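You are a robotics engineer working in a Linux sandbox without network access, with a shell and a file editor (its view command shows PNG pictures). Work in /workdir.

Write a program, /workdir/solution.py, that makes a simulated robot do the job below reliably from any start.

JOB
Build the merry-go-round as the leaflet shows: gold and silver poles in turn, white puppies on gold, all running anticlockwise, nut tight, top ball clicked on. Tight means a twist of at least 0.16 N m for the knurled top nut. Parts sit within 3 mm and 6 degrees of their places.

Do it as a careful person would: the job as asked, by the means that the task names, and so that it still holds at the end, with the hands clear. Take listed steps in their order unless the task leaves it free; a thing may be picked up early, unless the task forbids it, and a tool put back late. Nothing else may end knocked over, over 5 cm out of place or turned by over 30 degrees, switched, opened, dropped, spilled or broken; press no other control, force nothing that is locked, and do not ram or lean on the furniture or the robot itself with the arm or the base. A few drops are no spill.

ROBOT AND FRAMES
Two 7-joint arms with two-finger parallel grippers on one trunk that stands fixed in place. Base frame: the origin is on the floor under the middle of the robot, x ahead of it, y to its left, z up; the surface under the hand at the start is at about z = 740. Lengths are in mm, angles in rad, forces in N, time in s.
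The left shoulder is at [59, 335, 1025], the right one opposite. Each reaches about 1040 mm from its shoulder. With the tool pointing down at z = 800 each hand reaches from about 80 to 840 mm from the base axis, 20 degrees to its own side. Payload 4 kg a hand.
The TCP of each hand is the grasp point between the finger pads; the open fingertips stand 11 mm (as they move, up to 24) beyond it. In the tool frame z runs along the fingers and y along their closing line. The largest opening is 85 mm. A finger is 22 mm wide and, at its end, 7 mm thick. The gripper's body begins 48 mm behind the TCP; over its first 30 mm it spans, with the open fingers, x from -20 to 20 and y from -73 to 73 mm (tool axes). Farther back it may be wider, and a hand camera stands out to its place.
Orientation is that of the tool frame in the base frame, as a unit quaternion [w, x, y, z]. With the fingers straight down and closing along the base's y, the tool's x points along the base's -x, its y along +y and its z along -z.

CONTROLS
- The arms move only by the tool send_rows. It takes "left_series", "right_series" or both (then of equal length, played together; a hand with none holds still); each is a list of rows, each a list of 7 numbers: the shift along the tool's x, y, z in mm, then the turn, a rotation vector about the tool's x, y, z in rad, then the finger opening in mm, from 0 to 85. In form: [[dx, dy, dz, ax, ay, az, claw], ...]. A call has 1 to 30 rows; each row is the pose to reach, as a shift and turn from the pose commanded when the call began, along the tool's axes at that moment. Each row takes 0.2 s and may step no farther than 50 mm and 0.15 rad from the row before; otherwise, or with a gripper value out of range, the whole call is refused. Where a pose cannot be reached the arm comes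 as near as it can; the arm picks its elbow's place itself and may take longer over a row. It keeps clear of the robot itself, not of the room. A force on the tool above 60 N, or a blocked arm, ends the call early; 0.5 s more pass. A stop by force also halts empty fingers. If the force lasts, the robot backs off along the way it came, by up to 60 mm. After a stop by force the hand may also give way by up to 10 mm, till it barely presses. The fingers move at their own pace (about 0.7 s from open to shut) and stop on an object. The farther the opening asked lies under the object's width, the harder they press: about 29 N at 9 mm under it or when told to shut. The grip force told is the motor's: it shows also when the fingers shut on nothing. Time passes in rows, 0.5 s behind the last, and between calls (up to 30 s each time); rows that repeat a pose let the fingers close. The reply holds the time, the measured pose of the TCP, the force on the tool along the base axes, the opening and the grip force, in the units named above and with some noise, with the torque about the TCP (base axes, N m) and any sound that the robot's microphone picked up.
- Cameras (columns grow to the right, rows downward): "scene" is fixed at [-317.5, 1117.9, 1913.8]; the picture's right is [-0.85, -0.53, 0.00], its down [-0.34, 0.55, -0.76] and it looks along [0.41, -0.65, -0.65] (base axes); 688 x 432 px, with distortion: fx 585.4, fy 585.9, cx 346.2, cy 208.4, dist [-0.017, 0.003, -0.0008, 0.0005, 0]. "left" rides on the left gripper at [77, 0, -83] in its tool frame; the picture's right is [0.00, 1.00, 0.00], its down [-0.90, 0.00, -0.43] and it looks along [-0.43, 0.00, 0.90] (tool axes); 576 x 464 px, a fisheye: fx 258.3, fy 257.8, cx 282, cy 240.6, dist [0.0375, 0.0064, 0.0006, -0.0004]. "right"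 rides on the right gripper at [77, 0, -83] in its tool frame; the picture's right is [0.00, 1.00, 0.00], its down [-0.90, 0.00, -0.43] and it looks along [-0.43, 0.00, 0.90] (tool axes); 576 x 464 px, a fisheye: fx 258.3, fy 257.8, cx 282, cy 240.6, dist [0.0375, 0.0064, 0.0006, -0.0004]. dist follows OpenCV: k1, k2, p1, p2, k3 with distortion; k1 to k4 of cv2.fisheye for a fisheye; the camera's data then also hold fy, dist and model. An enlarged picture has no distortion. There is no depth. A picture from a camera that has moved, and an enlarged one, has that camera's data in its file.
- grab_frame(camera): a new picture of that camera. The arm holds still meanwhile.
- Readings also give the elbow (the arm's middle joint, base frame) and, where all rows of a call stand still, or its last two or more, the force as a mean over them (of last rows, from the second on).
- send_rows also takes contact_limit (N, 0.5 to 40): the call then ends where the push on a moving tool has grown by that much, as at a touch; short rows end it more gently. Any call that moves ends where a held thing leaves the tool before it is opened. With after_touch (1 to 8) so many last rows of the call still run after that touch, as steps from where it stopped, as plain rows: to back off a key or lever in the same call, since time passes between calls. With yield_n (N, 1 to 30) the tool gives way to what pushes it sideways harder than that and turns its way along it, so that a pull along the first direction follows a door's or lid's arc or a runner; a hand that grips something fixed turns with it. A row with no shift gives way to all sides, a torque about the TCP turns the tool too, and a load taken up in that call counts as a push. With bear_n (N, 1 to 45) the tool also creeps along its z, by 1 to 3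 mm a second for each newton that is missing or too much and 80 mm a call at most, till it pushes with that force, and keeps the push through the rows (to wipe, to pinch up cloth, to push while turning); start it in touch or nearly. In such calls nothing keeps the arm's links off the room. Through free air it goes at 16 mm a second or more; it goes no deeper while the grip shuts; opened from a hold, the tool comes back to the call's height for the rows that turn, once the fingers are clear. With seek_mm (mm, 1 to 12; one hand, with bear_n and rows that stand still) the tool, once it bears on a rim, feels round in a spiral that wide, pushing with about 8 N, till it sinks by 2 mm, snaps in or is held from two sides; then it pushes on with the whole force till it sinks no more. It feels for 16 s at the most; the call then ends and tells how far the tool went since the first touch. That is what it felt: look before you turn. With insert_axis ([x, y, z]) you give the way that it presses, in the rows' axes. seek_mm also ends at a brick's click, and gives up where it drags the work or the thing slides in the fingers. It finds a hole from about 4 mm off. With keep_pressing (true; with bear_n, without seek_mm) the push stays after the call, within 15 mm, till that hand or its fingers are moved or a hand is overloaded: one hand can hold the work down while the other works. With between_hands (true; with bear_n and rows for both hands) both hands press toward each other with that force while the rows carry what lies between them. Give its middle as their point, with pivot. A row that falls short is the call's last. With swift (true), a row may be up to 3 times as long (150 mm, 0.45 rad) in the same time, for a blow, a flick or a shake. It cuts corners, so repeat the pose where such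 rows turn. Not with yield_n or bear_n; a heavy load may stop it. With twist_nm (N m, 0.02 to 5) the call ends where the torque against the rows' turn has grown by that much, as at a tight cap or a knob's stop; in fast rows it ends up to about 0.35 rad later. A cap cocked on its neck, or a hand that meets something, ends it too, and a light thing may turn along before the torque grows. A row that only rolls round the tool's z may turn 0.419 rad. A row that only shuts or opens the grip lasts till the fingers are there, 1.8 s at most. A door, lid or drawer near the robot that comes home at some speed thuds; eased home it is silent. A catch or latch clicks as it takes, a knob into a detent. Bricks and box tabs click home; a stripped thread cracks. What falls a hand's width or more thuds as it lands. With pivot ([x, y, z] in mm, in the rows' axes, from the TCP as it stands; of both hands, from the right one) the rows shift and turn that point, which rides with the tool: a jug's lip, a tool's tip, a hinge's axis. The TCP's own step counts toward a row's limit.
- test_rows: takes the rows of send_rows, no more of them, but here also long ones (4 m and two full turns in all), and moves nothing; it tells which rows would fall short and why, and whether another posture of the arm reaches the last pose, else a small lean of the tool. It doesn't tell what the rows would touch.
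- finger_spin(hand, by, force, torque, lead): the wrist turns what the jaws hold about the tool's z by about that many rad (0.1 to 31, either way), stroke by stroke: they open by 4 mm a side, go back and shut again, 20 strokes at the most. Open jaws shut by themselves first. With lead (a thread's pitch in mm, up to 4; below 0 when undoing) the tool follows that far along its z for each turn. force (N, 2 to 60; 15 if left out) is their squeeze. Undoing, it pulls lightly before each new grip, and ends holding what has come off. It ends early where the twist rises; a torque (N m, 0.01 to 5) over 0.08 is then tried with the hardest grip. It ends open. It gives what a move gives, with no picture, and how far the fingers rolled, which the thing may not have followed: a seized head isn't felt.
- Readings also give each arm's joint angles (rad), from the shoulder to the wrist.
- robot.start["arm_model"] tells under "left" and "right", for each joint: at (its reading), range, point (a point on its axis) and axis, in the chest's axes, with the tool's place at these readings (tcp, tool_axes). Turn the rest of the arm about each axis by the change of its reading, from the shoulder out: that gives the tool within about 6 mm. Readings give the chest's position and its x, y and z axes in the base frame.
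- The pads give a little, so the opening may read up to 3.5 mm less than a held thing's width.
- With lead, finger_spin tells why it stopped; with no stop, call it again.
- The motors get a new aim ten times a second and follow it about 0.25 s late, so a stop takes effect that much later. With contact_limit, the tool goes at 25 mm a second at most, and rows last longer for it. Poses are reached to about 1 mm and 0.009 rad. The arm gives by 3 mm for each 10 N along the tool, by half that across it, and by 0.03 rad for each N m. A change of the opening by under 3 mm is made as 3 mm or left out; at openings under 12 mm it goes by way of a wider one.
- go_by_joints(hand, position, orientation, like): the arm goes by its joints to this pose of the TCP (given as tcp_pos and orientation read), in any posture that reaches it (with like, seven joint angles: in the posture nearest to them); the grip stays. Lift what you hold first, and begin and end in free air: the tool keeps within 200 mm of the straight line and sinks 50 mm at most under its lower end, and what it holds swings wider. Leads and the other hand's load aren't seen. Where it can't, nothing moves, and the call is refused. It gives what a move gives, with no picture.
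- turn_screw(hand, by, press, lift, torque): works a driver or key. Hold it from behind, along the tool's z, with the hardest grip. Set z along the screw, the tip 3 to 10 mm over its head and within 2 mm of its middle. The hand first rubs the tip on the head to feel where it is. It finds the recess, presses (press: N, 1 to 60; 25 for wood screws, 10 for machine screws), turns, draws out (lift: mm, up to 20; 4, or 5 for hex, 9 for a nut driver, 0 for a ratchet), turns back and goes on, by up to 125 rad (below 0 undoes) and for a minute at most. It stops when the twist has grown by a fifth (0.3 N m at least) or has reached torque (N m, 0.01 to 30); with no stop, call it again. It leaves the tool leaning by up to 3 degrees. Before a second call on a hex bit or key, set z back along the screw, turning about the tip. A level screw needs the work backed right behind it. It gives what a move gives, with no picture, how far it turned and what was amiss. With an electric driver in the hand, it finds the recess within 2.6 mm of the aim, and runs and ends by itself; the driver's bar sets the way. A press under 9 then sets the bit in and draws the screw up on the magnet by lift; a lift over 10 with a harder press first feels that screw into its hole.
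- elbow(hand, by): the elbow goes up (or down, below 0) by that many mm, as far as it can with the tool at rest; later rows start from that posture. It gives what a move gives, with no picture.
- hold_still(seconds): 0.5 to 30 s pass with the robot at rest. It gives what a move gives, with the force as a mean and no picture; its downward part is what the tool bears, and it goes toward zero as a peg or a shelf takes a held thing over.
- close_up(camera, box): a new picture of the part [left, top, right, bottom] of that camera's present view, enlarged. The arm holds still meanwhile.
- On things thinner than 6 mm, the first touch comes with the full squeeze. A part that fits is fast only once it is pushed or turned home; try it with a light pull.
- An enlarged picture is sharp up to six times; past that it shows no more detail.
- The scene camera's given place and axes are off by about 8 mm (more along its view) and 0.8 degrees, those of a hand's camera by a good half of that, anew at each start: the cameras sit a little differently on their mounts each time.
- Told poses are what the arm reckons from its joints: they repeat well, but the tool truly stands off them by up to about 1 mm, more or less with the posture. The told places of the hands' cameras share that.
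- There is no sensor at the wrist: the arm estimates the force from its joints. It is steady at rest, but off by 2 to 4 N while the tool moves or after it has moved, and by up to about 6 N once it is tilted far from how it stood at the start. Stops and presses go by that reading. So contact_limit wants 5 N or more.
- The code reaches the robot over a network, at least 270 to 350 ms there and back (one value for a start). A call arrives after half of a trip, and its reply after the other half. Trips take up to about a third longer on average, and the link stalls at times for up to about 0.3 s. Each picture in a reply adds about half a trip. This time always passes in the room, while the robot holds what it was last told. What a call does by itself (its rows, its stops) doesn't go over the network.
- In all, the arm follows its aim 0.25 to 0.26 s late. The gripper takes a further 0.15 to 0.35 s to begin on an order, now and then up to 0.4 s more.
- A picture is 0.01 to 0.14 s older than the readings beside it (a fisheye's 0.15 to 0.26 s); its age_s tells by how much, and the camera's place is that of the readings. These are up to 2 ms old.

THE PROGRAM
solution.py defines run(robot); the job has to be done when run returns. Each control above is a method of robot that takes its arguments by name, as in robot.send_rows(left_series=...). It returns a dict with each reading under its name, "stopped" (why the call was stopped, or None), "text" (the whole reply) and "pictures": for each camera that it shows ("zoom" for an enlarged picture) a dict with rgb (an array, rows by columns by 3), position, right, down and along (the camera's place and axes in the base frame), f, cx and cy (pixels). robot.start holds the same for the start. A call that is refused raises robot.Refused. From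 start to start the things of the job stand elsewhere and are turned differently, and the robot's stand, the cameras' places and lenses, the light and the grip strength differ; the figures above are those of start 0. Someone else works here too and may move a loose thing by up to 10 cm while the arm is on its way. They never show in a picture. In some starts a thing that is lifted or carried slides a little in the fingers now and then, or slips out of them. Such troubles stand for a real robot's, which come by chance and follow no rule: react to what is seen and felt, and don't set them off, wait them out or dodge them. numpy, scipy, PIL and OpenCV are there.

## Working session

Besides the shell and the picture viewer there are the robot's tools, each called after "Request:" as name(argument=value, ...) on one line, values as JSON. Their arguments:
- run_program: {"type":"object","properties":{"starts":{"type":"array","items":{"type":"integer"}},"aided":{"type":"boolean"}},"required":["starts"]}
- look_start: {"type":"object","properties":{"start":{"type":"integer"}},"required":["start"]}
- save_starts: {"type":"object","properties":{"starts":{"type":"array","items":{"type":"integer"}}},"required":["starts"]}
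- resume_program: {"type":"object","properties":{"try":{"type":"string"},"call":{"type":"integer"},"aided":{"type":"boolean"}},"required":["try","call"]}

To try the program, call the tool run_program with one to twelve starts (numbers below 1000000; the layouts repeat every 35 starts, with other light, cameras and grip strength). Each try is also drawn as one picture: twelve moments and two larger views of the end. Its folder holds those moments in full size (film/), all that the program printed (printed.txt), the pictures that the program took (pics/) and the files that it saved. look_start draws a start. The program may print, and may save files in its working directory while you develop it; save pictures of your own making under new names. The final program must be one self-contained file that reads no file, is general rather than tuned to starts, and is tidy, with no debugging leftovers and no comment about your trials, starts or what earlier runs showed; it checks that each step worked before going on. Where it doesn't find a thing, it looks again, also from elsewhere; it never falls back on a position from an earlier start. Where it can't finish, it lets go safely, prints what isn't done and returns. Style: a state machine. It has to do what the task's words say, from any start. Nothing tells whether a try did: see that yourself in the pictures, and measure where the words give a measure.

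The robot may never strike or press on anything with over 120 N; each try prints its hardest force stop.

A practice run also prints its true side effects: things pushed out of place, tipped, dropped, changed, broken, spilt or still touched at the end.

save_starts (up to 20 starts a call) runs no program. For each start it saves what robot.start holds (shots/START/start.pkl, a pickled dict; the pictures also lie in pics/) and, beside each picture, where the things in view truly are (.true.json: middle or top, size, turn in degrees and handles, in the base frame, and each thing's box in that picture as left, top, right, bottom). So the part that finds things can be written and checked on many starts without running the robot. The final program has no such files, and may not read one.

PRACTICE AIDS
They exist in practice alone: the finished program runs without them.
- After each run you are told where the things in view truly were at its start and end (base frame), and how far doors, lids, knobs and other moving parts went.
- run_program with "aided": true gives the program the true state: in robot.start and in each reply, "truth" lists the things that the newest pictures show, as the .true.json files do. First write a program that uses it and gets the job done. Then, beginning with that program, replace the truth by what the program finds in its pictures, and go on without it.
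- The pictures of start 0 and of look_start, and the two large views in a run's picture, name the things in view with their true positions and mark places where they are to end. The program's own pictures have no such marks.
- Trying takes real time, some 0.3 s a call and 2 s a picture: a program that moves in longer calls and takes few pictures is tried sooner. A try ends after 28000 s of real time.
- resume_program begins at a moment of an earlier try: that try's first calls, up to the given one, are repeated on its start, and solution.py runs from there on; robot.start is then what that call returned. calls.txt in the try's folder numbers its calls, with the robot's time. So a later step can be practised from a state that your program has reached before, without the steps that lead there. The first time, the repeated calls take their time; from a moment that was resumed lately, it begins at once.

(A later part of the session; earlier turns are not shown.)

```bash
cd /workdir/dev/src; cat 20_parts.py
```

```text
# ---------------------------------------------------------------- the things

TABLE, TRAY_HEIGHT, BORE, ROD_TOP, POLE_TOP = 740.0, 18.0, 4.45, 214.0, 96.0
UPRIGHT, GLOBE = [np.eye(4)], 19.5 * Z


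def spins(count, period=2 * np.pi):
    return [pose(R=turn(Z, angle)) for angle in np.arange(count) * period / count]


def skews(most, pace):
    """Turns about z to either side by up to so many degrees, the smallest first."""
    return [pose(R=turn(Z, np.radians(angle))) for angle in sorted(np.arange(-most, most + 1, pace), key=abs)]


def lying(height, rise=0.0, headings=spins(12, np.pi)):
    """Rest poses with the part's z axis level, or rising by an angle, and its origin at this height."""
    return [spin @ pose([0, 0, height], turn(Y, np.pi / 2 - rise)) for spin in headings]


Style = namedtuple('Style', 'width point grip cost')


def styles(width, point, across, depth, tilts, cost=0.0, facing=np.eye(3)):
    """Ways to hold a part by a point, the earlier tilts (in degrees) being preferred.

    The point lies `depth` behind the fingertips and `across` off the pads' middle. The fingers close
    along the y axis of `facing`. A style's grip is the part's pose in the tool frame.
    """
    on_pad = [across, 0, fingertip(width) - depth]
    return [Style(width, np.array(point), pose(on_pad, tool_axes(0, np.radians(tilt)).T) @ inverse(pose(point, facing)), cost + 0.15 * rank)
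            for rank, tilt in enumerate(tilts)]


def low_styles(width, point, overlap, tilts, cost, facing=np.eye(3), plumb=0):
    """Grips close over the table: the lowest corner of the pads reaches past the held point only by the overlap.

    `plumb` is the tilt at which the tool points straight down when the part lies on the table.
    """
    leans = np.radians(np.subtract(tilts, plumb))
    return [styles(width, point, overlap * np.sin(lean) - 11 * np.sign(lean), overlap * np.cos(lean), [tilt], cost + 0.15 * rank, facing)[0]
            for rank, (tilt, lean) in enumerate(zip(tilts, leans))]


def fallen_styles(width, point, overlap, cost=3, facing=np.eye(3)):
    """Grips for a part that lies on its side; the slanting ones let it be stood up."""
    tilts = np.array([45, 57, 70, 90, 110, 128])
    return [style for sign in (1, -1) for style in low_styles(width, point, overlap, sign * tilts, cost, facing, sign * 90)]


def puppy_styles(half_turn):
    """A standing puppy is held by its flanks, a lying one from nose to tail or from a foot to what is above it."""
    grips = styles(12, 18.5 * Z, 0, 6.5, (-22, 22, -28, 28, -15, 15, -35, 35, 0), 0, half_turn)
    for overlap, cost in ((4.5, 3), (2, 5)):
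        grips += fallen_styles(53.7, [1.65, 0, 29.3], overlap, cost, turn(Z, np.pi / 2) @ half_turn)
        for roll in (np.pi / 2, -np.pi / 2):
            grips += low_styles(35.6, [18.5, 0, 20.3], overlap, (0, 25, -25), cost, turn(X, roll) @ half_turn)
            grips += low_styles(32.5, [-22, 0, 17.4], overlap, (0, 25, -25), cost + 2, turn(X, roll) @ half_turn)
    return grips


class Kind:
    """A kind of thing: its shape, the colour it is sought by, the poses it may rest in and how it is held.

    `sides` are the turns about its axis by which it may be gripped, `seatings` those in which it may
    be built in, and `flips` the turns upside down that leave it the same. A disc seldom stands on its rim.
    """

    def __init__(self, name, shape, colour, rests=UPRIGHT, grips=(), sides=spins(24), seatings=spins(24), flips=False):
        self.name, self.shape, self.colour, self.rests = name, shape, colour, rests
        self.grips, self.sides, self.seatings = grips, sides, seatings
        self.usual_rests = [rest for rest in rests if carry(rest, shape.middle)[2] < 1.2 * shape.middle[2]]
        self.flips = [np.eye(4)] + [pose(2 * shape.middle, turn(Y, np.pi))] * flips


def pole_shape(collar, colour):
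    return square([(0, 0), (3, 0), (3, collar - 4), (5.5, collar - 4), (5.5, collar), (3, collar), (3, POLE_TOP - 4),
                   (1.5, POLE_TOP), (0, POLE_TOP)], colour)


def puppy_shape(colour):
    outline = [(-26.2, 1), (-15.2, 2.5), (-9.7, 7), (9.8, 7), (16.3, 2.5), (25.8, 2.5), (17.6, 13), (19.8, 19), (21.8, 24.2),
               (26.3, 25), (28.3, 27), (28.5, 29.5), (27.3, 31.5), (24.8, 32.3), (23.3, 35.5), (20.3, 37.6), (17.3, 38.1),
               (14.3, 37.2), (12, 34.5), (11.3, 31), (11.1, 27), (8.3, 23.2), (3.3, 23.9), (-2.7, 23.9), (-8.7, 23),
               (-13.2, 21.5), (-16.7, 22.7), (-19.7, 25.5), (-21.3, 29.5), (-21.4, 33), (-23.1, 33.8), (-25.2, 30),
               (-24.7, 25), (-22.2, 20.5), (-19.4, 17.5), (-18.7, 13)]
    hole = square([(3.35, 20), (5, 20), (5, 23.8), (3.35, 23.8)]).only(lambda x, y, z: (np.maximum(abs(x), abs(y)) < 3.5) & (z > 23.5) | (z == 20))
    return prism(outline, 6, colour) + hole


def ball_shape():
    globe = [(round(12.6 * np.cos(a), 3), GLOBE[2] + 12.6 * np.sin(a)) for a in np.linspace(-0.883, np.pi / 2, 14)]
    return lathe([(0, 8), (4.2, 8), (4.2, 0), (8, 0), *globe], RED, 1.5)


def peg(x, y, height=8):
    return tube(0, 3.5, 0, height, spacing=4).at(pose([x, y, TRAY_HEIGHT]))


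POLE_HOLDERS = [pose([-62, y, TRAY_HEIGHT]) for y in 95 - 38 * np.arange(6)]
CRADLES = [pose([x, y, TRAY_HEIGHT], turn(Z, -np.pi / 2)) for x in (-120, -68) for y in (-78, 0, 78)]
SOCKETS = [spin @ pose([64, 0, 6]) for spin in spins(6)]
SOCKET = square([(3.35, 0), (7, 0), (7, 14), (5.2, 14), (3.35, 11)], GOLD)
ROD = lathe([(0, 24), (4, 24), (4, ROD_TOP - 1), (3, ROD_TOP), (0, ROD_TOP)])
ROD_TIP = ROD.only(lambda x, y, z: z > ROD_TOP - 30)
BOARD = block(150, 118, 0, TRAY_HEIGHT, WOOD, 8)
SLANTS = (25, -25, 45, -45)
SKEWS = skews(20, 5)

LEAFLET = Kind('leaflet', prism([(0, 0), (146, 268), (165, 0)], 211, WHITE, 10).only(lambda x, y, z: x < 0.55 * z + 2), WHITE, SKEWS)
POLE_TRAY = Kind('pole tray', BOARD + joined(
    [block(7.5, 7.5, 0, 16, spacing=4).at(T) for T in POLE_HOLDERS] + [peg(-116, y) for y in (89, 32, -14, -56, -95)]
    + [peg(-11, -95), peg(56, 20, 20)]).plain(), WOOD, SKEWS)
PUPPY_TRAY = Kind('puppy tray', BOARD + joined(
    [block(31, 9.5, 0, 5, spacing=4).at(T @ pose([1.3, 0, 0])) for T in CRADLES] + [peg(58, 0, 20)]).plain(), WOOD, SKEWS)
BASE = Kind('base', lathe([(0, 6), (92, 6), (92, 15.6), (85, 15.6), (85, 24), (0, 24)], RED, 4) + ROD, RED)
RING = Kind('bearing ring', tube(BORE, 18, 0, 9, WHITE), WHITE, UPRIGHT + lying(18), flips=True,
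            grips=styles(36, 7 * Z, 6, 3, (-35, -39)) + low_styles(36, 5 * Z, 3.3, (0, 20, -20, 45, -45), 1)
            + fallen_styles(36, 4.5 * Z, 5, 6))
TURNTABLE = Kind('turntable', tube(BORE, 86, 0, 6, TEAL, 4) + tube(BORE, 15, 6, 27, WHITE, 2.5) + joined([SOCKET.at(T) for T in SOCKETS]),
                 TEAL, spins(8, np.pi / 3), styles(30, 17.5 * Z, 4, 6, (-36, -40)) + styles(30, 17 * Z, 0, 8, (0,), 1))
DRUM = Kind('drum', tube(BORE, 23, 0, 44, TEAL + STRIPED, 2.5), TEAL + STRIPED, UPRIGHT + lying(23),
            styles(46, 23 * Z, 2, 10, (-38, -44, -50, -57, 75, 90, 45, 0)), flips=True)
SPACER = Kind('spacer', tube(BORE, 11, 0, 33, GOLD), GOLD, UPRIGHT + lying(11),
              styles(22, 20 * Z, 3, 7, (-36, -42)) + styles(22, 17 * Z, 0, 5, (-50, 75, 90, 45, 0), 0.5), flips=True)
POLE_GRIPS = styles(6, 85 * Z, 0, 11, (0, 15, -15, 28, -28)) + fallen_styles(6, 64 * Z, 2.6)
GOLD_POLE = Kind('gold pole', pole_shape(46, GOLD), GOLD, spins(4, np.pi / 2) + lying(8, -0.054, spins(48)), POLE_GRIPS, spins(4), spins(4))
SILVER_POLE = Kind('silver pole', pole_shape(26, PLAIN), WHITE, spins(4, np.pi / 2) + lying(6.5, -0.038, spins(48)), POLE_GRIPS, spins(4), spins(4))
PUPPY_RESTS = spins(24) + [spin @ pose(6 * Z, turn(X, roll)) for roll in (np.pi / 2, -np.pi / 2) for spin in spins(24)]
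PUPPY_GRIPS = puppy_styles(np.eye(3)) + puppy_styles(turn(Z, np.pi))
WHITE_PUPPY = Kind('white puppy', puppy_shape(WHITE), WHITE, PUPPY_RESTS, PUPPY_GRIPS, spins(1), spins(1))
BROWN_PUPPY = Kind('brown puppy', puppy_shape(BROWN), BROWN, PUPPY_RESTS, PUPPY_GRIPS, spins(1), spins(1))
CANOPY = Kind('canopy', lathe([(BORE, 9), (84, 9), (84, 0), (88, 0), (88, 12), (14, 31), (14, 47.7), (BORE, 47.7)], GOLD, 3.5)
              .painted(RED + STRIPED, lambda x, y, z: (z > 12) & (np.hypot(x, y) > 14.5)), RED,
              grips=styles(28, 40 * Z, 0, 7, (0,)) + styles(28, 41 * Z, 0, 5, (15, -15), 1) + low_styles(28, 41 * Z, 7, SLANTS[:2], 3))
BEAD = Kind('bead', lathe([(BORE, 0), (9, 0), (12, 3.5), (13.2, 8), (12, 12.5), (9, 16), (BORE, 16)], TEAL, 1.5), TEAL,
            UPRIGHT + lying(13.2), low_styles(26.4, 8 * Z, 5.8, (0,), 0) + low_styles(26.4, 8 * Z, 6, SLANTS, 3)
            + fallen_styles(26.4, 8 * Z, 5, 6), flips=True)
NUT = Kind('nut', lathe([(4.3, 0), (7, 0), (7, 4), (13.8, 4), (13.8, 11.4), (13.2, 12), (4.3, 12)], GOLD, 1.5), GOLD, UPRIGHT + lying(13.8),
           low_styles(27.6, 8 * Z, 5, (0,), 0) + low_styles(27.6, 8 * Z, 5.5, SLANTS, 2) + fallen_styles(27.6, 8 * Z, 5, 6))
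ENDWISE = [style for sign in (1, -1) for width, depth, roll, cost in ((32.1, 4, np.pi / 2, 4), (33.2, 7, np.pi / 2 - 0.235, 6))
           for style in styles(width, 15.7 * Z, 0, depth, (0,), cost, turn(X, sign * roll))]
BALL = Kind('top ball', ball_shape(), RED, UPRIGHT + lying(8.2, 0.235, spins(18)), styles(25, 19.5 * Z, 0, 7, (0,))
            + styles(25, 19.5 * Z, 0, 4, (38, -38, 57, -57), 0.3) + styles(25, 19.5 * Z, 0, 7, (76, -76), 0.3) + ENDWISE)
POLE_TIP_GRIPS = styles(6, 90 * Z, 0, 5, (0, 15, -15))
PRESS_ON_BALL = styles(0, 32 * Z, 0, -5, (0,))


class Thing:
    """One thing on the table. It may ride on another, its carrier. `misses` are places where it was sought in vain."""

    def __init__(self, kind):
        self.kind, self.shape, self.carrier, self.offset, self.misses = kind, kind.shape, None, None, []

    @property
    def T(self):
        return self.carrier.T @ self.offset if self.carrier else self.offset

    @property
    def middle(self):
        return carry(self.T, self.shape.middle)

    def rides_on(self, other):
        return self is other or (self.carrier is not None and self.carrier.rides_on(other))

    def put(self, T, carrier=None):
        self.carrier, self.offset = carrier, inverse(carrier.T) @ T if carrier else T

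    def shift_to(self, T):
        self.put(T, self.carrier)

    @contextlib.contextmanager
    def supposed(self, T):
        """Lets the thing be elsewhere while a plan is tried."""
        truth = self.carrier, self.offset
        self.put(T)
        yield
        self.carrier, self.offset = truth
```

```bash
cd /workdir/dev/src; cat 30_vision.py
```

```text
# ---------------------------------------------------------------- seeing

def chroma(rgb):
    """Redness, blueness and brightness, as logarithms."""
    red, green, blue = np.moveaxis(np.log(rgb.astype(np.float32) + 6), -1, 0)
    return np.stack([red - green, blue - green, green], -1)


def table_colour(rgb):
    """The chroma of the green cutting mat, against which all colours are judged."""
    values = chroma(cv2.blur(rgb, (3, 3))).reshape(-1, 3)
    middle = np.array([-0.32, -0.15])
    for reach in (0.18, 0.1, 0.06):
        middle = np.median(values[np.linalg.norm(values[:, :2] - middle[:2], axis=1) < reach], axis=0)
    return middle


def ramp(values, nothing, full):
    return np.clip((values - nothing) / (full - nothing), 0, 1)


def pixels(picture, local):
    """Where points of the camera's frame lie in its picture."""
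    side, depth = local[..., :2], local[..., 2:]
    if picture.get('model') == 'fisheye':
        radius = np.maximum(np.linalg.norm(side, axis=-1, keepdims=True), 1e-6)
        angle = np.arctan2(radius, depth)
        side = side / radius * angle * np.polyval([*picture['dist'][::-1], 1], angle ** 2)
    else:
        side = side / np.maximum(depth, 1e-3)
    return side * [picture['f'], picture.get('fy', picture['f'])] + [picture['cx'], picture['cy']]


def in_frame(picture, local, border=3):
    spot = pixels(picture, local)
    inside = (spot > border) & (spot < np.array(picture['rgb'].shape[1::-1]) - border)
    return inside.all(-1) & (unit(local)[..., 2] > 0.5)


class View:
    """A picture of a hand's camera, with the pose that the hand had."""

    def __init__(self, picture, hand):
        self.picture, self.hand = picture, hand
        axes = orthonormal(np.column_stack([picture['right'], picture['down'], picture['along']]))
        self.tool = pose(hand.T[:3, 3], axes @ LENS[:3, :3].T)
        self.screens = hand.bodies(self.tool)
        self.blurs = {}

    @property
    def eye(self):
        return carry(self.tool, self.hand.lens[:3, 3])

    def local(self, points):
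        return carry(inverse(self.tool @ self.hand.lens), points)

    def grain(self, point):
        """The size of a pixel at this point, in mm."""
        return np.linalg.norm(point - self.eye) / self.picture['f']

    def frames(self, points):
        return in_frame(self.picture, self.local(points))

    def sees(self, points, solids):
        seen = self.frames(points)
        for shape, T in self.screens + solids:
            if seen.any():
                back = inverse(T)
                seen[seen] = ~shape.hides(carry(back, points[seen]), carry(back, self.eye))
        return seen

    def sample(self, image, points):
        spot = pixels(self.picture, self.local(points)).astype(np.float32)
        return cv2.remap(image, spot[..., 0], spot[..., 1], cv2.INTER_LINEAR, borderMode=cv2.BORDER_REPLICATE)

    def tones(self, blur):
        """The blurred picture on a scale where equal steps stand out equally."""
        blur = round(2 * blur) / 2
        if blur not in self.blurs:
            scale = 120 / np.exp(self.hand.green[2])
            self.blurs[blur] = cv2.GaussianBlur(np.sqrt(self.picture['rgb'].astype(np.float32) * np.float32(scale) + 8), (0, 0), blur)
        return self.blurs[blur]

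    def noise(self):
        """The slope that the tones have where there is no edge."""
        tones = self.tones(1)
        return np.median(np.linalg.norm(tones[2::4, ::4] - tones[:-2:4, ::4], axis=2)) / 2

    def colours(self):
        """For each colour, how well each pixel matches it."""
        rgb = cv2.GaussianBlur(self.picture['rgb'], (0, 0), 0.6 if self.picture['f'] < 400 else 1.2)
        red, blue, light = np.moveaxis((chroma(rgb) - self.hand.green).astype(np.float32), -1, 0)
        maps = {RED: ramp(red, 0.75, 0.95) * ramp(blue + 0.2 * red, -0.12, 0.05),
                TEAL: ramp(blue - 0.35 * red, 0.06, 0.13) * ramp(red, 0.22, 0.1) * ramp(light, -0.9, -0.6),
                GOLD: np.maximum(ramp(blue + 0.75 * red, -0.05, -0.2) * ramp(blue, -0.25, -0.4),
                                 ramp(blue + 1.5 * red, 0.5, 0.38) * ramp(blue, -0.02, -0.1) * ramp(light, 0.3, 0.45)),
                WHITE: ramp(red, 0.15, 0.24) * ramp(red, 0.58, 0.47) * ramp(blue, -0.12, -0.02) * ramp(light, 0.1, 0.35),
                BROWN: ramp(red - 0.5 * blue, 0.76, 0.9) * ramp(blue + 0.2 * red, 0.0, -0.1),
                WOOD: ramp(red, 0.36, 0.46) * ramp(red, 0.95, 0.8) * ramp(blue, -0.02, -0.1) * ramp(blue, -0.6, -0.45),
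                GREEN: ramp(np.hypot(red, 1.5 * blue), 0.24, 0.14)}
        return maps | {colour + STRIPED: np.maximum(maps[colour], maps[WHITE]) for colour in (RED, TEAL)}

    def unexplained(self, colour, solids):
        """Where the picture shows this colour and none of the known things accounts for it."""
        known = np.zeros(self.picture['rgb'].shape[:2], np.uint8)
        for shape, T in solids:
            own = shape.colours % STRIPED == colour % STRIPED
            if colour == WHITE or colour >= STRIPED:
                own |= (shape.colours == WHITE) | (shape.colours >= STRIPED)
            points = carry(T, shape.skin[own, 0])
            points = points[in_frame(self.picture, self.local(points), -20)]
            reach = int(np.clip(shape.radius / 30, 2, 8) / self.grain(T[:3, 3]) + 1.5)
            for spot in pixels(self.picture, self.local(points)).round().astype(int).tolist():
                cv2.circle(known, spot, reach, 1, -1)
        return self.colours[colour] * (1 - known)

    def contour(self, shape, T, solids, most):
        """The edge points of a shape that this view shows, in the shape's frame."""
        points, across, outer = shape.contour(carry(inverse(T), self.eye), most, lambda points: self.frames(carry(T, points)))
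        seen = self.sees(carry(T, points), solids)
        return points[seen], across[seen], outer[seen]

    def edges(self, points, across, reach):
        """How far along `across` the nearest clear edge lies from each point, and how clear it is."""
        grain = self.grain(points.mean(0))
        reach = max(reach, 1.5 * grain)
        steps = np.linspace(-1.5 * reach, 1.5 * reach, 2 * int(min(3 * reach / grain, 40)) + 3)
        blur = max(1.0, (steps[1] - steps[0]) / grain)
        tones = self.sample(self.tones(blur), points[:, None] + steps[:, None] * across[:, None])
        slope = np.linalg.norm(np.gradient(tones, axis=1), axis=2) * blur * grain / (steps[1] - steps[0])
        left, middle, right = slope[:, :-2], slope[:, 1:-1], slope[:, 2:]
        merit = np.where((middle >= left) & (middle > right), np.sqrt(middle) * np.exp(-0.5 * (steps[1:-1] / reach) ** 2), 0)
        best = np.arange(len(points)), merit.argmax(1)
        nudge = (left[best] - right[best]) / (2 * (left[best] - 2 * middle[best] + right[best]) - 1e-9)
        return (steps[1:-1][best[1]] + np.clip(nudge, -1, 1) * (steps[1] - steps[0]),
                ramp(middle[best] - 3 * self.noise, 0, 0.22) * (merit[best] > 0))


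def likeness(view, shape, T, shifts, solids, pace):
    """How much the view looks like the shape at each of these shifts from T, and how much of it is in view."""
    eye = carry(inverse(T), view.eye)
    inside, colours, share = shape.face(eye, 90, lambda points: view.frames(carry(T, points)))
    seen = view.sees(carry(T, inside), solids)
    share *= seen.sum() / max(len(seen), 1)
    rim, across, outer = view.contour(shape, T, solids, 90) if share > 0.1 else ([], [], [])
    if len(rim) < 12:
        return np.zeros(len(shifts)), 0.0
    inside, colours = carry(T, inside[seen])[None] + shifts[:, None], colours[seen]
    rim, across = carry(T, rim)[None] + shifts[:, None], across @ T[:3, :3].T
    grain = view.grain(T[:3, 3])
    blur = max(1.0, 0.5 * pace / grain)

    def step(way):
        ahead, behind = (view.sample(view.tones(blur), rim + sign * blur * grain * way) for sign in (1, -1))
        return ramp(np.linalg.norm(ahead - behind, axis=-1), 0.1, 1.2)

    def match(colour):
        def mean(colour_map):
            return view.sample(view.colours[colour_map], inside[:, colours == colour]).mean(1)
        if colour < STRIPED:
            return mean(colour)
        return ramp(mean(colour), 0, 0.7) * ramp(mean(colour - STRIPED), -0.03, 0.1) * ramp(mean(WHITE), -0.02, 0.2)

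    sharp = (step(across) - 0.7 * step(np.cross(across, unit(view.eye - T[:3, 3])))).mean(1)
    tints = [(match(colour), np.sqrt(count)) for colour, count in Counter(colours).items() if colour != PLAIN and count > 2]
    if not tints:
        return 2 * sharp * (1 - view.sample(view.colours[GOLD], inside).mean(1)), share
    tint = np.exp(np.average([np.log(share + 0.03) for share, _ in tints], 0, [weight for _, weight in tints]))
    main = Counter(colours[colours != PLAIN]).most_common(1)[0][0]
    spill = 0.0
    if outer.any():
        spill = view.sample(view.colours[main], rim[:, outer] + (2.5 * grain + 0.6 * pace) * across[outer]).mean(1)
    return tint * (1 - 0.8 * spill) ** 2 * (0.5 + np.maximum(sharp, 0)), share


def scan(views, shape, starts, reach, pace, solids):
    """The likeliest pose among level shifts of the given poses, with its likeness."""
    steps = np.arange(-round(reach / pace), round(reach / pace) + 1) * pace
    shifts = np.array([(x, y, 0.0) for x in steps for y in steps])
    best = (-1.0, starts[0])
    for T in starts:
        scores, shares = zip(*[likeness(view, shape, T, shifts, solids, pace) for view in views])
        total = np.array(shares) @ np.array(scores) / max(sum(shares), 0.6)
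        if total.max() > best[0]:
            best = (float(total.max()), shifted(T, shifts[total.argmax()]))
    return best


def robust_step(rows, gaps, weights, scale, stiffness, pull):
    """The step that closes the gaps best, heeding outliers ever less, against springs to the start."""
    step = np.zeros(rows.shape[1])
    for k in range(8):
        heed = weights / (1 + ((gaps - rows @ step) / (0.15 + 0.3 * scale * 0.7 ** k)) ** 2)
        step = np.linalg.solve(rows.T @ (rows * heed[:, None]) + np.diag(stiffness), rows.T @ (heed * gaps) - stiffness * pull)
    return step


def narrowing(reach, least):
    return [*np.geomspace(max(reach, least), least, 2 + int(3 * np.log(max(reach / least, 1)))), least]


Fit = namedtuple('Fit', 'T quality')
FAIR, GOOD, SURE = 0.5, 0.75, 0.9


def share_found(across, gap, clear, grain):
    """The share of a shape's edges that the picture shows; edges of a rare direction count for more."""
    alike = ((across @ across.T) ** 8).mean(1)
    return float(np.average((clear > 0.1) & (np.abs(gap) < 0.3 + grain), weights=1 / (alike + 0.08)))


def fit(views, shape, T, doubt, solids, reach=2.5, axes=np.eye(3), pivot=None):
    """Lays the shape's edges on those of the pictures.

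    `doubt` tells how far T may be off along and about the three axes. The quality is the share of
    edges that were found, in the view that fits worst.
    """
    pivot = shape.middle if pivot is None else pivot
    stiffness, moved = 1 / np.array([*doubt, 0.2]) ** 2, np.zeros(7)
    for k, scale in enumerate(narrowing(reach, 0.5)):
        if k % 3 == 0:
            contours = [(view, *view.contour(shape, T, solids, 320)[:2]) for view in views]
            contours = [contour for contour in contours if len(contour[1]) > 25]
            if not contours:
                return Fit(T, 0.0)
        centre, rows, gaps, weights, found = carry(T, pivot), [], [], [], []
        for view, points, across in contours:
            points, across = carry(T, points), across @ T[:3, :3].T
            gap, clear = view.edges(points, across, scale)
            grain = view.grain(centre)
            rows.append(np.c_[across @ axes, np.cross(points - centre, across) @ axes, np.ones(len(gap))])
            gaps.append(gap - moved[6])
            weights.append(clear * 25 / (0.1 + grain) ** 2 / max(len(gap), 150))
            found.append((across, gap, clear, grain))
        step = robust_step(np.vstack(rows), np.concatenate(gaps), np.concatenate(weights), scale, stiffness, moved)
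        moved += step
        swing = turn(axes @ step[3:6], 1)
        T = pose(centre + axes @ step[:3] - swing @ centre, swing) @ T
    return Fit(T, min(share_found(*edges) for edges in found))


def calibrate(views, shape, T, solids):
    """Corrects the place of the hand's camera from views from all sides of one thing, whose height is known."""
    hand = views[0].hand
    stiffness = 1 / np.array([50, 50, 0.01, 0.3] + [10] * 3 + [0.03] * 3 + [0.3, 1]) ** 2
    apparent = []
    for view in views:
        rough = scan([view], shape, [T], 15, 1.5, solids)[1]
        rough = scan([view], shape, [rough], 3, 1, solids)[1]
        apparent.append(fit([view], shape, rough, [3, 3, 3, 0.01, 0.01, 0.03], solids).T)
    for scale in (1.5, 2, 1.5, 1, 0.7, 0.5, 0.5):
        rows, gaps, weights, found = [], [], [], []
        for view, seeming in zip(views, apparent):
            local, across, _ = view.contour(shape, seeming, solids, 320)
            if len(local) < 40:
                return Fit(T, 0.0)
            points, across = carry(seeming, local), across @ seeming[:3, :3].T
            gap, clear = view.edges(points, across, scale)
            camera, grain = (view.tool @ hand.lens)[:3, :3], view.grain(T[:3, 3])
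            rows.append(np.c_[across, np.cross(points - T[:3, 3], across)[:, 2], -across @ camera,
                              -np.cross(points - view.eye, across) @ camera, np.ones(len(gap)), np.full(len(gap), grain)])
            gaps.append(gap + ((points - carry(T, local)) * across).sum(1))
            weights.append(clear)
            found.append(share_found(across, gap, clear, grain))
        step = robust_step(np.vstack(rows), np.concatenate(gaps), np.concatenate(weights),
                           scale if apparent[0] is T else 30, stiffness, 0)
        T = pose(T[:3, 3] + step[:3], turn(Z, step[3]) @ T[:3, :3])
        hand.lens = hand.lens @ pose(step[4:7], turn(step[7:10], 1))
        apparent = [T] * len(views)
    return Fit(T, float(min(found)))
```

```bash
cd /workdir/dev/src; cat 50_hand.py
```

```text
# ---------------------------------------------------------------- hands

SWING_ROOM = 22.0


class Stuck(Exception):
    """A step could not be carried out as planned."""


class Scene:
    """What is known of the things on the table."""

    def __init__(self):
        self.things, self.hands, self.table = [], [], None

    def solids(self, but=()):
        return [(thing.shape, thing.T) for thing in self.things if thing.T is not None and thing not in but]

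    def riders(self, carrier):
        return [thing for thing in self.things if thing.rides_on(carrier)]

    def within_reach(self, point):
        return any(np.linalg.norm((point - hand.arm.shoulder)[:2]) < 740 for hand in self.hands)

    def inside_table(self, point):
        return cv2.pointPolygonTest(self.table, (float(point[0]), float(point[1])), True)

    def floor(self, x, y):
        """The height of the table or of the tray at these places."""
        points = np.stack(np.broadcast_arrays(x, y, TABLE), -1)
        on_tray = [(np.abs(carry(inverse(thing.T), points)[..., :2]) < BOARD.half[:2]).all(-1)
                   for thing in self.things if thing.kind in (POLE_TRAY, PUPPY_TRAY) and thing.T is not None]
        return TABLE + TRAY_HEIGHT * np.any([np.zeros(points.shape[:-1], bool), *on_tray], axis=0)

    def floors(self, place, reach):
        """The heights that the floor has within this reach of the place."""
        return np.unique(self.floor(*(place + reach * np.array([0 * X, X, -X, Y, -Y])).T[:2]))

    def spare_places(self, but):
        """Free places on the table, the roomiest and handiest first."""
        taken = np.concatenate([carry(T, shape.skin[::5, 0]) for shape, T in self.solids(but)])[:, :2]
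        places = [np.array([x, y, TABLE]) for x in range(240, 680, 20) for y in range(-540, 541, 20)]
        merit = {tuple(place): min(np.linalg.norm(taken - place[:2], axis=1).min(), 2 * self.inside_table(place), 110)
                 - 0.1 * np.hypot(place[0] - 430, abs(place[1]) - 200) for place in places}
        while places:
            best = max(places, key=lambda place: merit[tuple(place)])
            yield best
            places = [place for place in places if np.linalg.norm(place - best) > 70 and merit[tuple(place)] > 20]

    def clearance(self, points, margins, but=()):
        """The least distance of the points from the table and the things, beyond their margins."""
        least = (points[:, 2] - TABLE - margins).min()
        low, high = points.min(0), points.max(0)
        for shape, T in self.solids(but):
            middle = carry(T, shape.middle)
            if np.linalg.norm(middle - np.clip(middle, low, high)) < shape.radius + 30:
                local = carry(inverse(T), points)
                near = (np.abs(local - shape.middle) < shape.half + 30 + margins[:, None]).all(1)
                if near.any():
                    least = min(least, (shape.distance(local[near]) - margins[near]).min())
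        return min(least, 30)


def between(start, end, share):
    swing = rotvec(start[:3, :3].T @ end[:3, :3])
    return pose(start[:3, 3] + share * (end[:3, 3] - start[:3, 3]), start[:3, :3] @ turn(swing, share))


def steps_between(start, end, length, angle):
    return max(1, int(np.ceil(max(np.linalg.norm(end[:3, 3] - start[:3, 3]) / length,
                                  np.linalg.norm(rotvec(start[:3, :3].T @ end[:3, :3])) / angle))))


def raised(T, level):
    return shifted(T, Z * max(0.0, level - T[2, 3]))


class Hand:
    """One arm with its gripper and camera. It holds `load`, whose pose in the tool frame is `grip`."""

    def __init__(self, robot, side, scene):
        self.robot, self.side, self.scene = robot, side, scene
        start = robot.start
        self.arm = Arm(start['arm_model'][side], pose(start['chest position'], orthonormal(np.transpose(start['chest axes']))))
        self.fisheye = start['pictures'][side]
        self.green = table_colour(self.fisheye['rgb'])
        self.lens, self.claw, self.load, self.grip, self.held_width = LENS, 85.0, None, None, 0.0
        self.lost, self.snapped, self.dice = False, False, np.random.default_rng(0)
        self.read(start)

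    def read(self, reply):
        w, x, y, z = reply[self.side + '_orientation']
        self.T = pose(reply[self.side + '_tcp_pos'], Rotation.from_quat([x, y, z, w]).as_matrix())
        self.angles = np.array(reply[self.side + '_joint angles'])
        self.width, self.force = reply[self.side + '_width'], np.array(reply[self.side + '_contact_force'])
        self.snapped |= 'snap' in str(reply.get('heard'))
        if self.load and (self.width < self.held_width - 2.5 or 'left the tool' in (reply['stopped'] or '')):
            self.lost = True
            raise Stuck(f'the {self.unload().kind.name} slipped out of the fingers')
        return reply

    def unload(self):
        """Takes note that the load is no longer held, and gives it."""
        part, self.load = self.load, None
        part.put(self.T @ self.grip)
        return part

    def row(self, T):
        step = inverse(self.T) @ T
        return [*step[:3, 3].tolist(), *rotvec(step[:3, :3]).tolist(), float(self.claw)]

    def send(self, rows, **options):
        return self.read(self.robot.send_rows(**{self.side + '_series': rows}, **options))

    def glide(self, goal, step=45.0, settle=2, **options):
        """Moves the tool straight to the goal; tells why it stopped short, if it did."""
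        while True:
            count = steps_between(self.T, goal, step, 0.14)
            rows = [self.row(between(self.T, goal, k / count)) for k in range(1, count + 1)]
            last = count + settle <= 30
            stopped = self.send(rows + rows[-1:] * settle if last else rows[:25], **options)['stopped']
            if stopped or last:
                return stopped

    def set_claw(self, opening):
        self.claw = float(np.clip(opening, 0, 85))
        self.send([self.row(self.T)] * 2)

    def open_by(self, gap):
        self.set_claw(max(self.width, 6) + gap)

    def reaches(self, poses):
        return 'short' not in self.robot.test_rows(**{self.side + '_series': [self.row(T) for T in poses]})['text']

    def bodies(self, T):
        held = [(self.load.shape, T @ self.grip)] if self.load else []
        return [(gripper(round(min(self.width, 85))), T)] + held

    def room(self, T, joints=None, but=()):
        """How far the hand, its load and its forearm would be from everything else."""
        points = np.concatenate([carry(place, shape.skin[::3, 0]) for shape, place in self.bodies(T)])
        margins = np.zeros(len(points))
        if joints is not None:
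            points = np.concatenate([points, np.linspace(joints[1], joints[2], 12)])
            margins = np.concatenate([margins, np.full(12, 48.0)])
        other = next(hand for hand in self.scene.hands if hand is not self)
        corners = [other.arm.shoulder - 250 * Z, *other.arm.forward(other.angles)[1], other.T[:3, 3]]
        limbs = np.concatenate([np.linspace(start, end, 6) for start, end in itertools.pairwise(corners)])
        apart = np.linalg.norm(points[::10, None] - limbs, axis=2).min() - 110
        return min(apart, self.scene.clearance(points, margins, but))

    def line_room(self, start, end, but=()):
        count = steps_between(start, end, 12, 0.1)
        return min(self.room(between(start, end, k / count), but=but) for k in range(1, count + 1))

    def swing_is_free(self, first, last):
        count = int(np.abs(last - first).max() / 0.06) + 2
        path = [self.arm.forward(angles) for angles in np.linspace(first, last, count)]
        places = np.array([T[:3, 3] for T, _ in path])
        if (np.linalg.norm(places - np.linspace(places[0], places[-1], count), axis=1).max() > 170
                or places[:, 2].min() < min(places[0, 2], places[-1, 2]) - 40):
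            return False
        return all(self.room(T, joints) > SWING_ROOM for T, joints in path)

    def swing(self, goal, angles, splits=2):
        """Goes by the joints to the goal; in halves, if the robot finds no way at one go."""
        x, y, z, w = Rotation.from_matrix(goal[:3, :3]).as_quat().tolist()
        try:
            self.read(self.robot.go_by_joints(hand=self.side, position=goal[:3, 3].tolist(), orientation=[w, x, y, z],
                                              like=angles.tolist()))
        except self.robot.Refused:
            if not splits:
                raise Stuck(f'the {self.side} arm finds no way') from None
            halfway = (self.angles + angles) / 2
            self.swing(self.arm.forward(halfway)[0], halfway, splits - 1)
            self.swing(goal, angles, splits - 1)

    def rise(self, least, step):
        """Goes straight up by this much or more, till the hand and its load are in the clear."""
        height = least
        while height < 230 and self.room(shifted(self.T, Z * height)) < 9:
            height += 10
        while height > 10 and not np.isfinite(self.arm.posture([shifted(self.T, Z * height)])[1]):
            height -= 10
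        if self.glide(shifted(self.T, Z * height), step):
            raise Stuck(f'the {self.side} hand is caught')

    def gates(self, T, then=()):
        """For ever higher levels, a pose over T up to there that the arm can get to from T in a straight line.

        Where the arm is too short for that, the pose is drawn in toward the shoulder.
        """
        least, gate = min(2, self.room(T) - 1), T
        inward = unit((self.arm.shoulder - T[:3, 3]) * [1, 1, 0])
        for level in np.arange(780, 1240, 30):
            for back in (0, 40, 90) if level > T[2, 3] else ():
                higher = shifted(raised(T, level), back * inward)
                if np.isfinite(self.arm.posture([higher, T, *then])[1]):
                    if self.line_room(T if back else gate, higher) > least:
                        gate = higher
                    break
            yield gate

    def route(self, first, last, detours):
        """Postures that lead freely from the first to the last, straight or by way of one more; or None."""
        if self.swing_is_free(first, last):
            return [last]
        for spread in np.linspace(0.1, 0.5, detours):
            via = (first + last) / 2 + spread * self.dice.normal(size=7) * [1, 1, 0.6, 1, 0.6, 1, 0]
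            T, joints = self.arm.forward(via)
            if ((via > self.arm.low + 0.15) & (via < self.arm.high - 0.15)).all() and T[2, 2] < -0.5 and joints[1, 2] > 1080:
                if self.room(T, joints) > 28 and self.swing_is_free(first, via) and self.swing_is_free(via, last):
                    return [via, last]
        return None

    def travel(self, goal, then=()):
        """Takes the tool through free air to the goal, in a posture from which it can go on to `then`."""
        angles, strain = self.arm.posture([goal, *then], self.angles)
        if not np.isfinite(strain):
            raise Stuck(f'the {self.side} arm does not reach there')
        margin = min(10, self.room(self.T) - 1, self.room(goal) - 1)
        if (np.abs(angles - self.angles).max() < 0.8 and self.line_room(self.T, goal) > margin
                and self.reaches([goal, *then])):
            return self.arrive(goal)
        tried = None
        for detours in (0, 25):
            for start, end in zip(self.gates(self.T), self.gates(goal, then)):
                if tried == (start[2, 3], end[2, 3]) or min(self.room(start), self.room(end)) < SWING_ROOM:
                    continue
                tried = start[2, 3], end[2, 3]
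                last = self.arm.posture([end, goal, *then], self.angles)[0]
                first = self.arm.nearest(start, self.angles)
                if first is None or not self.route(first, last, detours):
                    continue
                if start[2, 3] > self.T[2, 3]:
                    self.glide(start, settle=0)
                route = self.route(self.angles, last, 4 * detours)
                if route:
                    for via in route[:-1]:
                        self.swing(self.arm.forward(via)[0], via)
                    self.swing(end, last)
                    return self.arrive(goal)
        raise Stuck(f'the {self.side} arm has no free way')

    def arrive(self, goal):
        stopped = self.glide(goal)
        if stopped or np.linalg.norm(self.T[:3, 3] - goal[:3, 3]) > 4:
            raise Stuck(f'the {self.side} arm did not arrive: {stopped}')

    def survey(self):
        return View(self.robot.grab_frame(camera=self.side)['pictures'][self.side], self)

    def look(self, point, radius):
        """An enlarged picture of the ball of this radius round the point."""
        local = carry(inverse(self.T @ self.lens), point)
        size = np.array(self.fisheye['rgb'].shape[1::-1])
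        half = np.clip(self.fisheye['f'] * radius / np.linalg.norm(local), 48, 200)
        middle = np.clip(pixels(self.fisheye, local), half, size - half)
        box = np.round([*(middle - half), *(middle + half)]).astype(int).tolist()
        return View(self.robot.close_up(camera=self.side, box=box)['pictures']['zoom'], self)
```

```bash
cd /workdir/dev/src; cat 55_find.py 60_plan.py
```

```text
# ---------------------------------------------------------------- finding

def grid(pace):
    return np.meshgrid(np.arange(100, 1000, pace), np.arange(-700, 700, pace), indexing='ij')


def best_views(views, point, count):
    """The views that look down on the point most steeply."""
    usable = [view for view in views if view.sees(point[None], [])[0]]
    return sorted(usable, key=lambda view: np.linalg.norm((view.eye - point)[:2]))[:count]


def mosaic(views, points, colour, solids):
    """How much of a colour the views agree to see at these points, apart from that of known things."""
    votes, looks = np.zeros(points.shape[:-1]), np.full(points.shape[:-1], 0.02)
    for view in views:
        heed = view.frames(points) * unit(view.eye - points)[..., 2] ** 8
        votes += heed * view.sample(view.unexplained(colour, solids), points)
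        looks += heed
    return votes / looks


def table_outline(views):
    """The corners of the rectangle that the green mat fills."""
    x, y = grid(8)
    green = mosaic(views, np.stack([x, y, np.full(x.shape, TABLE)], -1), GREEN, []) > 0.6
    green = cv2.morphologyEx(green.astype(np.uint8), cv2.MORPH_OPEN, np.ones((3, 3))) > 0
    return cv2.boxPoints(cv2.minAreaRect(np.float32(np.c_[x[green], y[green]])))


def blobs(views, kind, scene, solids, level):
    """Places on the table where the kind's colour stands out in a patch of about its size, the clearest first."""
    size = np.sort(kind.shape.half)[1]
    pace = np.clip(size / 4, 3, 12)
    x, y = grid(pace)
    floor = scene.floor(x, y) if level is None else np.full(x.shape, level)
    points = np.stack([x, y, floor + min(kind.shape.middle[2] + kind.shape.half[2], 25)], -1)
    seen = mosaic(views, points, kind.colour, solids)
    patch = cv2.GaussianBlur(seen, (0, 0), 0.5 * size / pace) - 0.8 * cv2.GaussianBlur(seen, (0, 0), 1.3 * size / pace)
    peaks = (patch == cv2.dilate(patch, np.ones((5, 5)))) & (patch > 0.03)
    peaks = [(height, place) for height, place in zip(patch[peaks], points[peaks])
             if scene.inside_table(place) > 0 and (size > 50 or scene.within_reach(place))]
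    peaks.sort(key=lambda peak: -peak[0])
    return [place for height, place in peaks[:8 if size < 50 else 3] if height > 0.25 * peaks[0][0]]


def resting(shape, rests, place, floors):
    """The poses in which a thing may rest on one of these floors with its middle over the place."""
    return [shifted(rest, [*(place - carry(rest, shape.middle))[:2], floor]) for rest in rests for floor in floors]


def sightings(views, thing, scene, but, level=None):
    """Poses in which the thing may lie, on this level if it is known, the likeliest first with their likeness."""
    shape, solids = thing.shape, scene.solids(but)
    size = np.sort(shape.half)[1]
    pace, found = np.clip(size / 8, 2, 8), []
    for place in blobs(views, thing.kind, scene, solids, level):
        near = best_views(views, place, 3 if size < 50 else 5)
        for floor in (scene.floors(place, 20) if level is None else [level]) if near else ():
            start = scan(near, shape, resting(shape, thing.kind.usual_rests, place, [floor]), max(0.7 * size, 12), pace, solids)[1]
            T, quality = fit(near, shape, start, [5, 5, 3, 0.005, 0.005, 0.1], solids, 1.5 * pace)
            T = raised(T, start[2, 3])
            borne = level is not None or floor in scene.floors(carry(T, shape.middle), 6)
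            if borne and (size > 50 or scene.clearance(carry(T, shape.skin[:, 0]), np.zeros(len(shape.skin)), but) > -7):
                found.append((scan(near, shape, [T], 2, 2, solids)[0] * (0.5 + 0.5 * quality), T))
    return sorted(found, key=lambda sighting: -sighting[0])


def presence(views, thing, scene):
    """How much the views look as if the thing were where it is thought to be."""
    if thing.T is None:
        return 0.0
    near = best_views(views, thing.middle, 3)
    return scan(near, thing.shape, [thing.T], 2, 2, scene.solids(scene.riders(thing)))[0] if near else 1.0


def find(views, things, scene, level=None):
    """Puts things where pictures from high above show them, the clearest first; a pose known so far is favoured."""
    but, options, taken = [rider for thing in things for rider in scene.riders(thing)], [], {}
    for thing in things:
        poses = [(1.5 * presence(views, thing, scene) + 0.08, thing.T)] if thing.T is not None else []
        for likeness, T in poses + [sighting for sighting in sightings(views, thing, scene, but, level) if sighting[0] > 0.04]:
            place = carry(T, thing.shape.middle)[:2]
            options.append((likeness * 0.4 ** sum(np.linalg.norm(place - miss[:2]) < 15 for miss in thing.misses), thing, T, place))
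    for _, thing, T, place in sorted(options, key=lambda option: -option[0]):
        if thing not in taken and all(np.linalg.norm(place - other) > 18 for other in taken.values()):
            taken[thing] = place
            if thing.T is None or not np.allclose(T, thing.T):
                thing.put(T)


def about(T, point, R):
    """The pose T, turned by R about a point of its own frame."""
    centre = carry(T, point)
    return pose(centre - R @ centre, R) @ T


def best_of(fits):
    return max(fits, key=lambda found: found.quality)


def with_neck(views, T, solids):
    """The fit of the top ball whose globe is where T has it, but whose neck may point any way."""
    ways = [z * Z + np.sqrt(1 - z * z) * flat(2.4 * k) for k, z in enumerate(steps(-1, 1, 0.0125))]
    starts = [T] + [about(T, GLOBE, least_turn(T[:3, 2], way)) for way in ways]
    return fit(views, BALL.shape, scan(views, BALL.shape, starts, 0, 1, solids)[1], [1, 1, 1, 0.2, 0.2, 0.2], solids, 3, pivot=GLOBE)


def measured(views, thing, scene):
    """The pose of a loose thing from close views; it is first sought as it lay, then in any pose near there."""
    shape, solids = thing.shape, scene.solids(scene.riders(thing))

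    def rated(T, lean, reach):
        T, quality = fit(views, shape, T, [3, 3, 3, lean, lean, 0.1], solids, reach)
        return Fit(T, quality * float(ramp(scan(views, shape, [T], 1, 1, solids)[0], 0.05, 0.2)))

    def settled(start):
        free = rated(rated(start, 0.001, 3).T, 0.15, 2.5)
        slope = angle_between(free.T[:3, 2], Z)
        rest = min((angle_between(rest[:3, 2], Z) for rest in thing.kind.rests), key=lambda angle: abs(angle - slope))
        if abs(rest - slope) > 0.12 or thing.kind in (GOLD_POLE, SILVER_POLE):
            return free
        level = rated(about(free.T, shape.middle, turn(unit(np.cross(Z, free.T[:3, 2])), rest - slope)), 0.001, 1.5)
        return level if level.quality > free.quality - 0.05 else free

    best = settled(thing.T)
    if best.quality < SURE:
        turns = [about(thing.T, shape.middle, turn(Z, angle)) for angle in (0, 0.12, -0.12, np.pi)]
        best = best_of([best] + [settled(scan(views, shape, starts, 6, 1, solids)[1]) for starts in (turns[:1], turns[1:])])
    if best.quality < GOOD + 0.05:
        starts = resting(shape, thing.kind.rests, thing.middle, scene.floors(thing.middle, 12))
        starts += [about(shifted(starts[0], 8 * Z), shape.middle, turn(flat(angle), lean))
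                   for angle in np.arange(8) * np.pi / 4 for lean in (0.2, 0.45)]
        ranked = sorted((scan(views, shape, [T], 16, 2, solids) for T in starts), key=lambda found: -found[0])
        best = best_of([best] + [settled(T) for _, T in ranked[:5]])
    return best


def located(views, shape, starts, reach, doubt, solids, **options):
    """The pose of a part of the merry-go-round, which lies near one of the starts, most likely the first."""
    return best_of(fit(views, shape, T, doubt, solids, 3, **options)
                   for T in (starts[0], scan(views, shape, starts, reach, 1, solids)[1]))


def leanings(upright):
    """Poses that a pole may have within the play of its socket, the upright one first."""
    return [upright] + [about(upright, 5 * Z, turn(upright[:3, :3] @ [a, b, 0], 0.03))
                        for a, b in itertools.product(range(-2, 3), repeat=2) if a or b]


def in_fingers(view, shape, grip, pivot, solids):
    """The pose of a held part, which may have slid down and swung between the pads."""
    closing, expected = view.tool[:3, 1], view.tool @ grip
    level = unit(np.cross(closing, Z))
    axes = np.column_stack([level, closing, np.cross(level, closing)])

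    def settled(sag, swing, loose):
        start = about(shifted(expected, -sag * Z), pivot, turn(closing, swing))
        return fit([view], shape, start, [0.4, 0.8, 0.6 * loose, 0.01, 0.015 * loose, 0.01], solids, 1 + loose / 2, axes, pivot)

    best = settled(0, 0, 1)
    swings = (0,) if best.quality > GOOD else (0, 0.07, -0.07, 0.16, -0.16)
    slid = [settled(sag, swing, 3) for sag in (0, 2.5, 5, 7.5, 10) for swing in swings]
    return best_of([best] + [Fit(T, quality - 0.03) for T, quality in slid])
# ---------------------------------------------------------------- planning

HOVER = 11.0
Pick = namedtuple('Pick', 'hand style flip grip tool opening cost')


def upward(T, height):
    """Poses from T up to this height over it, closer together at first."""
    return [shifted(T, Z * h) for h in (0, 5, 12, 22, 36, 60, 100, 150) if h < height] + [shifted(T, Z * height)]


@functools.cache
def guarded(opening):
    """The surface points of the fingers and of the rest of the hand, with the distance that each is to keep."""
    points = gripper(opening).skin[:, 0]
    behind = fingertip(opening) - points[:, 2]
    margins = np.interp(behind, [0, 4, 12, 30, 120], [-0.7, 1, 1, 2, 6])
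    return [(points[part], margins[part]) for part in (behind < 40, behind >= 40)]


def crowding(scene, opening, poses, but=(), slack=0.0):
    """A cost that grows as the gripper comes nearer to things along these poses; infinite if too near."""
    rooms = []
    for T in poses:
        rooms.append([scene.clearance(carry(T, points), margins, but) for points, margins in guarded(round(opening))])
        if min(rooms[-1]) < -slack:
            return np.inf
    fingers, body = np.transpose(rooms)
    return 2.5 * np.exp(-fingers[1:].min(initial=30) / 2) + 2 * np.exp(-body.min() / 5)


def approach_height(thing):
    return 2 * min(thing.shape.radius, 25) + 5


def pick_cost(scene, thing, style, tool):
    """The best opening for taking the thing with the tool at this pose, and what its narrowness costs."""
    if not np.isfinite(crowding(scene, style.width, [tool], [thing])):
        return np.inf, None
    for extra, cost in ((14, 0), (10, 0.3), (6, 1.0)):
        cost += crowding(scene, style.width + extra, upward(tool, approach_height(thing)))
        if np.isfinite(cost):
            return cost, style.width + extra
    return np.inf, None


def place_cost(scene, thing, width, tool, entry, slack):
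    """The best opening for letting go with the tool at this pose, and what its narrowness costs."""
    path = upward(tool, entry + HOVER)
    down = crowding(scene, width, path, [thing], slack)
    for extra, cost in ((10, 0), (6, 0.5)) if np.isfinite(down) else ():
        cost += max(down, crowding(scene, width + extra, path, [thing], slack))
        if np.isfinite(cost):
            return cost, width + extra
    return np.inf, None


def strain(hand, tool, height):
    return hand.arm.posture([shifted(tool, Z * height), tool], hand.angles)[1]


def cheapest(options, cost_of):
    """The best of options that each start with a lower bound of their cost; cost_of gives the rest of it."""
    best = (np.inf, None, None)
    for bound, *option in sorted(options, key=lambda option: option[0]):
        if bound >= best[0] - 0.2 or not np.isfinite(bound):
            break
        cost, detail = cost_of(*option)
        if bound + cost < best[0]:
            best = (bound + cost, option, detail)
    return best


Place = namedtuple('Place', 'seat opening cost')


def plan_place(hand, thing, width, grip, seat, entry):
    """The best way for the hand to put a part that it holds so into its seat, or None."""
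    options = []
    for turned in (seat @ spin for spin in thing.kind.seatings):
        tool = turned @ inverse(grip)
        options.append((strain(hand, tool, entry + HOVER + 15), turned, tool))
    cost, option, opening = cheapest(options, lambda _, tool: place_cost(hand.scene, thing, width, tool, entry, 1.2 * bool(hand.load)))
    return Place(option[0], opening, cost) if option else None


def plan_pick(hands, thing, grips, then=lambda *_: 0.0):
    """The best way to take the thing; `then` gives the cost of going on with a hand, style and grip."""
    options = []
    for hand, style, flip, side in itertools.product(hands, grips, thing.kind.flips, thing.kind.sides):
        tool = thing.T @ flip @ side @ inverse(style.grip)
        if tool[2, 2] < -0.45:
            reach = -hand.arm.side * tool[1, 3] / 250
            options.append((style.cost + reach + 3 * abs(tool[2, 1]) + strain(hand, tool, approach_height(thing)), hand, style, flip, side, tool))
    onward = {}

    def cost_of(hand, style, flip, side, tool):
        key = hand, id(style), id(side) if len(thing.kind.seatings) < len(thing.kind.sides) else None
        if key not in onward:
            onward[key] = then(hand, style, style.grip @ inverse(side))
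        if not np.isfinite(onward[key]):
            return np.inf, None
        cost, opening = pick_cost(hand.scene, thing, style, tool)
        return cost + onward[key], opening

    cost, option, opening = cheapest(options, cost_of)
    if not option:
        return None
    hand, style, flip, side, tool = option
    return Pick(hand, style, flip, style.grip @ inverse(side), tool, opening, cost)


def viewpoint(point, R, distance, sideways, downward):
    """The tool pose at which the camera sees the point in a given part of its picture."""
    sight = R @ LENS[:3, :3] @ unit([np.tan(sideways), np.tan(downward), 1])
    return pose(point - distance * sight - R @ LENS[:3, 3], R)


def plan_views(hand, shape, T, focus, radius, R, but):
    """Two tool poses with this orientation that show the shape round the focus from well apart, or None."""
    scene, point, nearest = hand.scene, carry(T, focus), max(155, 3 * radius)
    solids, options = scene.solids(but), []
    for scale, sideways, downward in itertools.product((1, 1.3, 1.7), (-0.5, 0, 0.5), (-0.6, -0.3, 0, 0.2)):
        tool = viewpoint(point, R, scale * nearest, sideways, downward)
        eye = carry(tool, LENS[:3, 3])
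        if unit(eye - point)[2] < 0.3 or hand.arm.posture([tool])[1] > 2.5 or hand.room(tool) < 27:
            continue
        edges = carry(T, shape.contour(carry(inverse(T), eye), 60, lambda p: np.linalg.norm(p - focus, axis=1) < radius)[0])
        seen = np.ones(len(edges), bool)
        for body, place in hand.bodies(tool) + solids:
            seen[seen] = ~body.hides(carry(inverse(place), edges[seen]), carry(inverse(place), eye))
        if len(edges) and seen.mean() > 0.4:
            options.append((seen.mean() ** 2 / scale, eye - point, tool))
    pairs = [(a[0] * b[0] * np.sin(min(angle_between(a[1], b[1]), 0.95)) ** 2, a[2], b[2])
             for a, b in itertools.combinations(options, 2) if angle_between(a[1], b[1]) > 0.45]
    if not pairs:
        return None
    return sorted(max(pairs, key=lambda pair: pair[0])[1:], key=lambda tool: np.linalg.norm(tool[:3, 3] - hand.T[:3, 3]))
```

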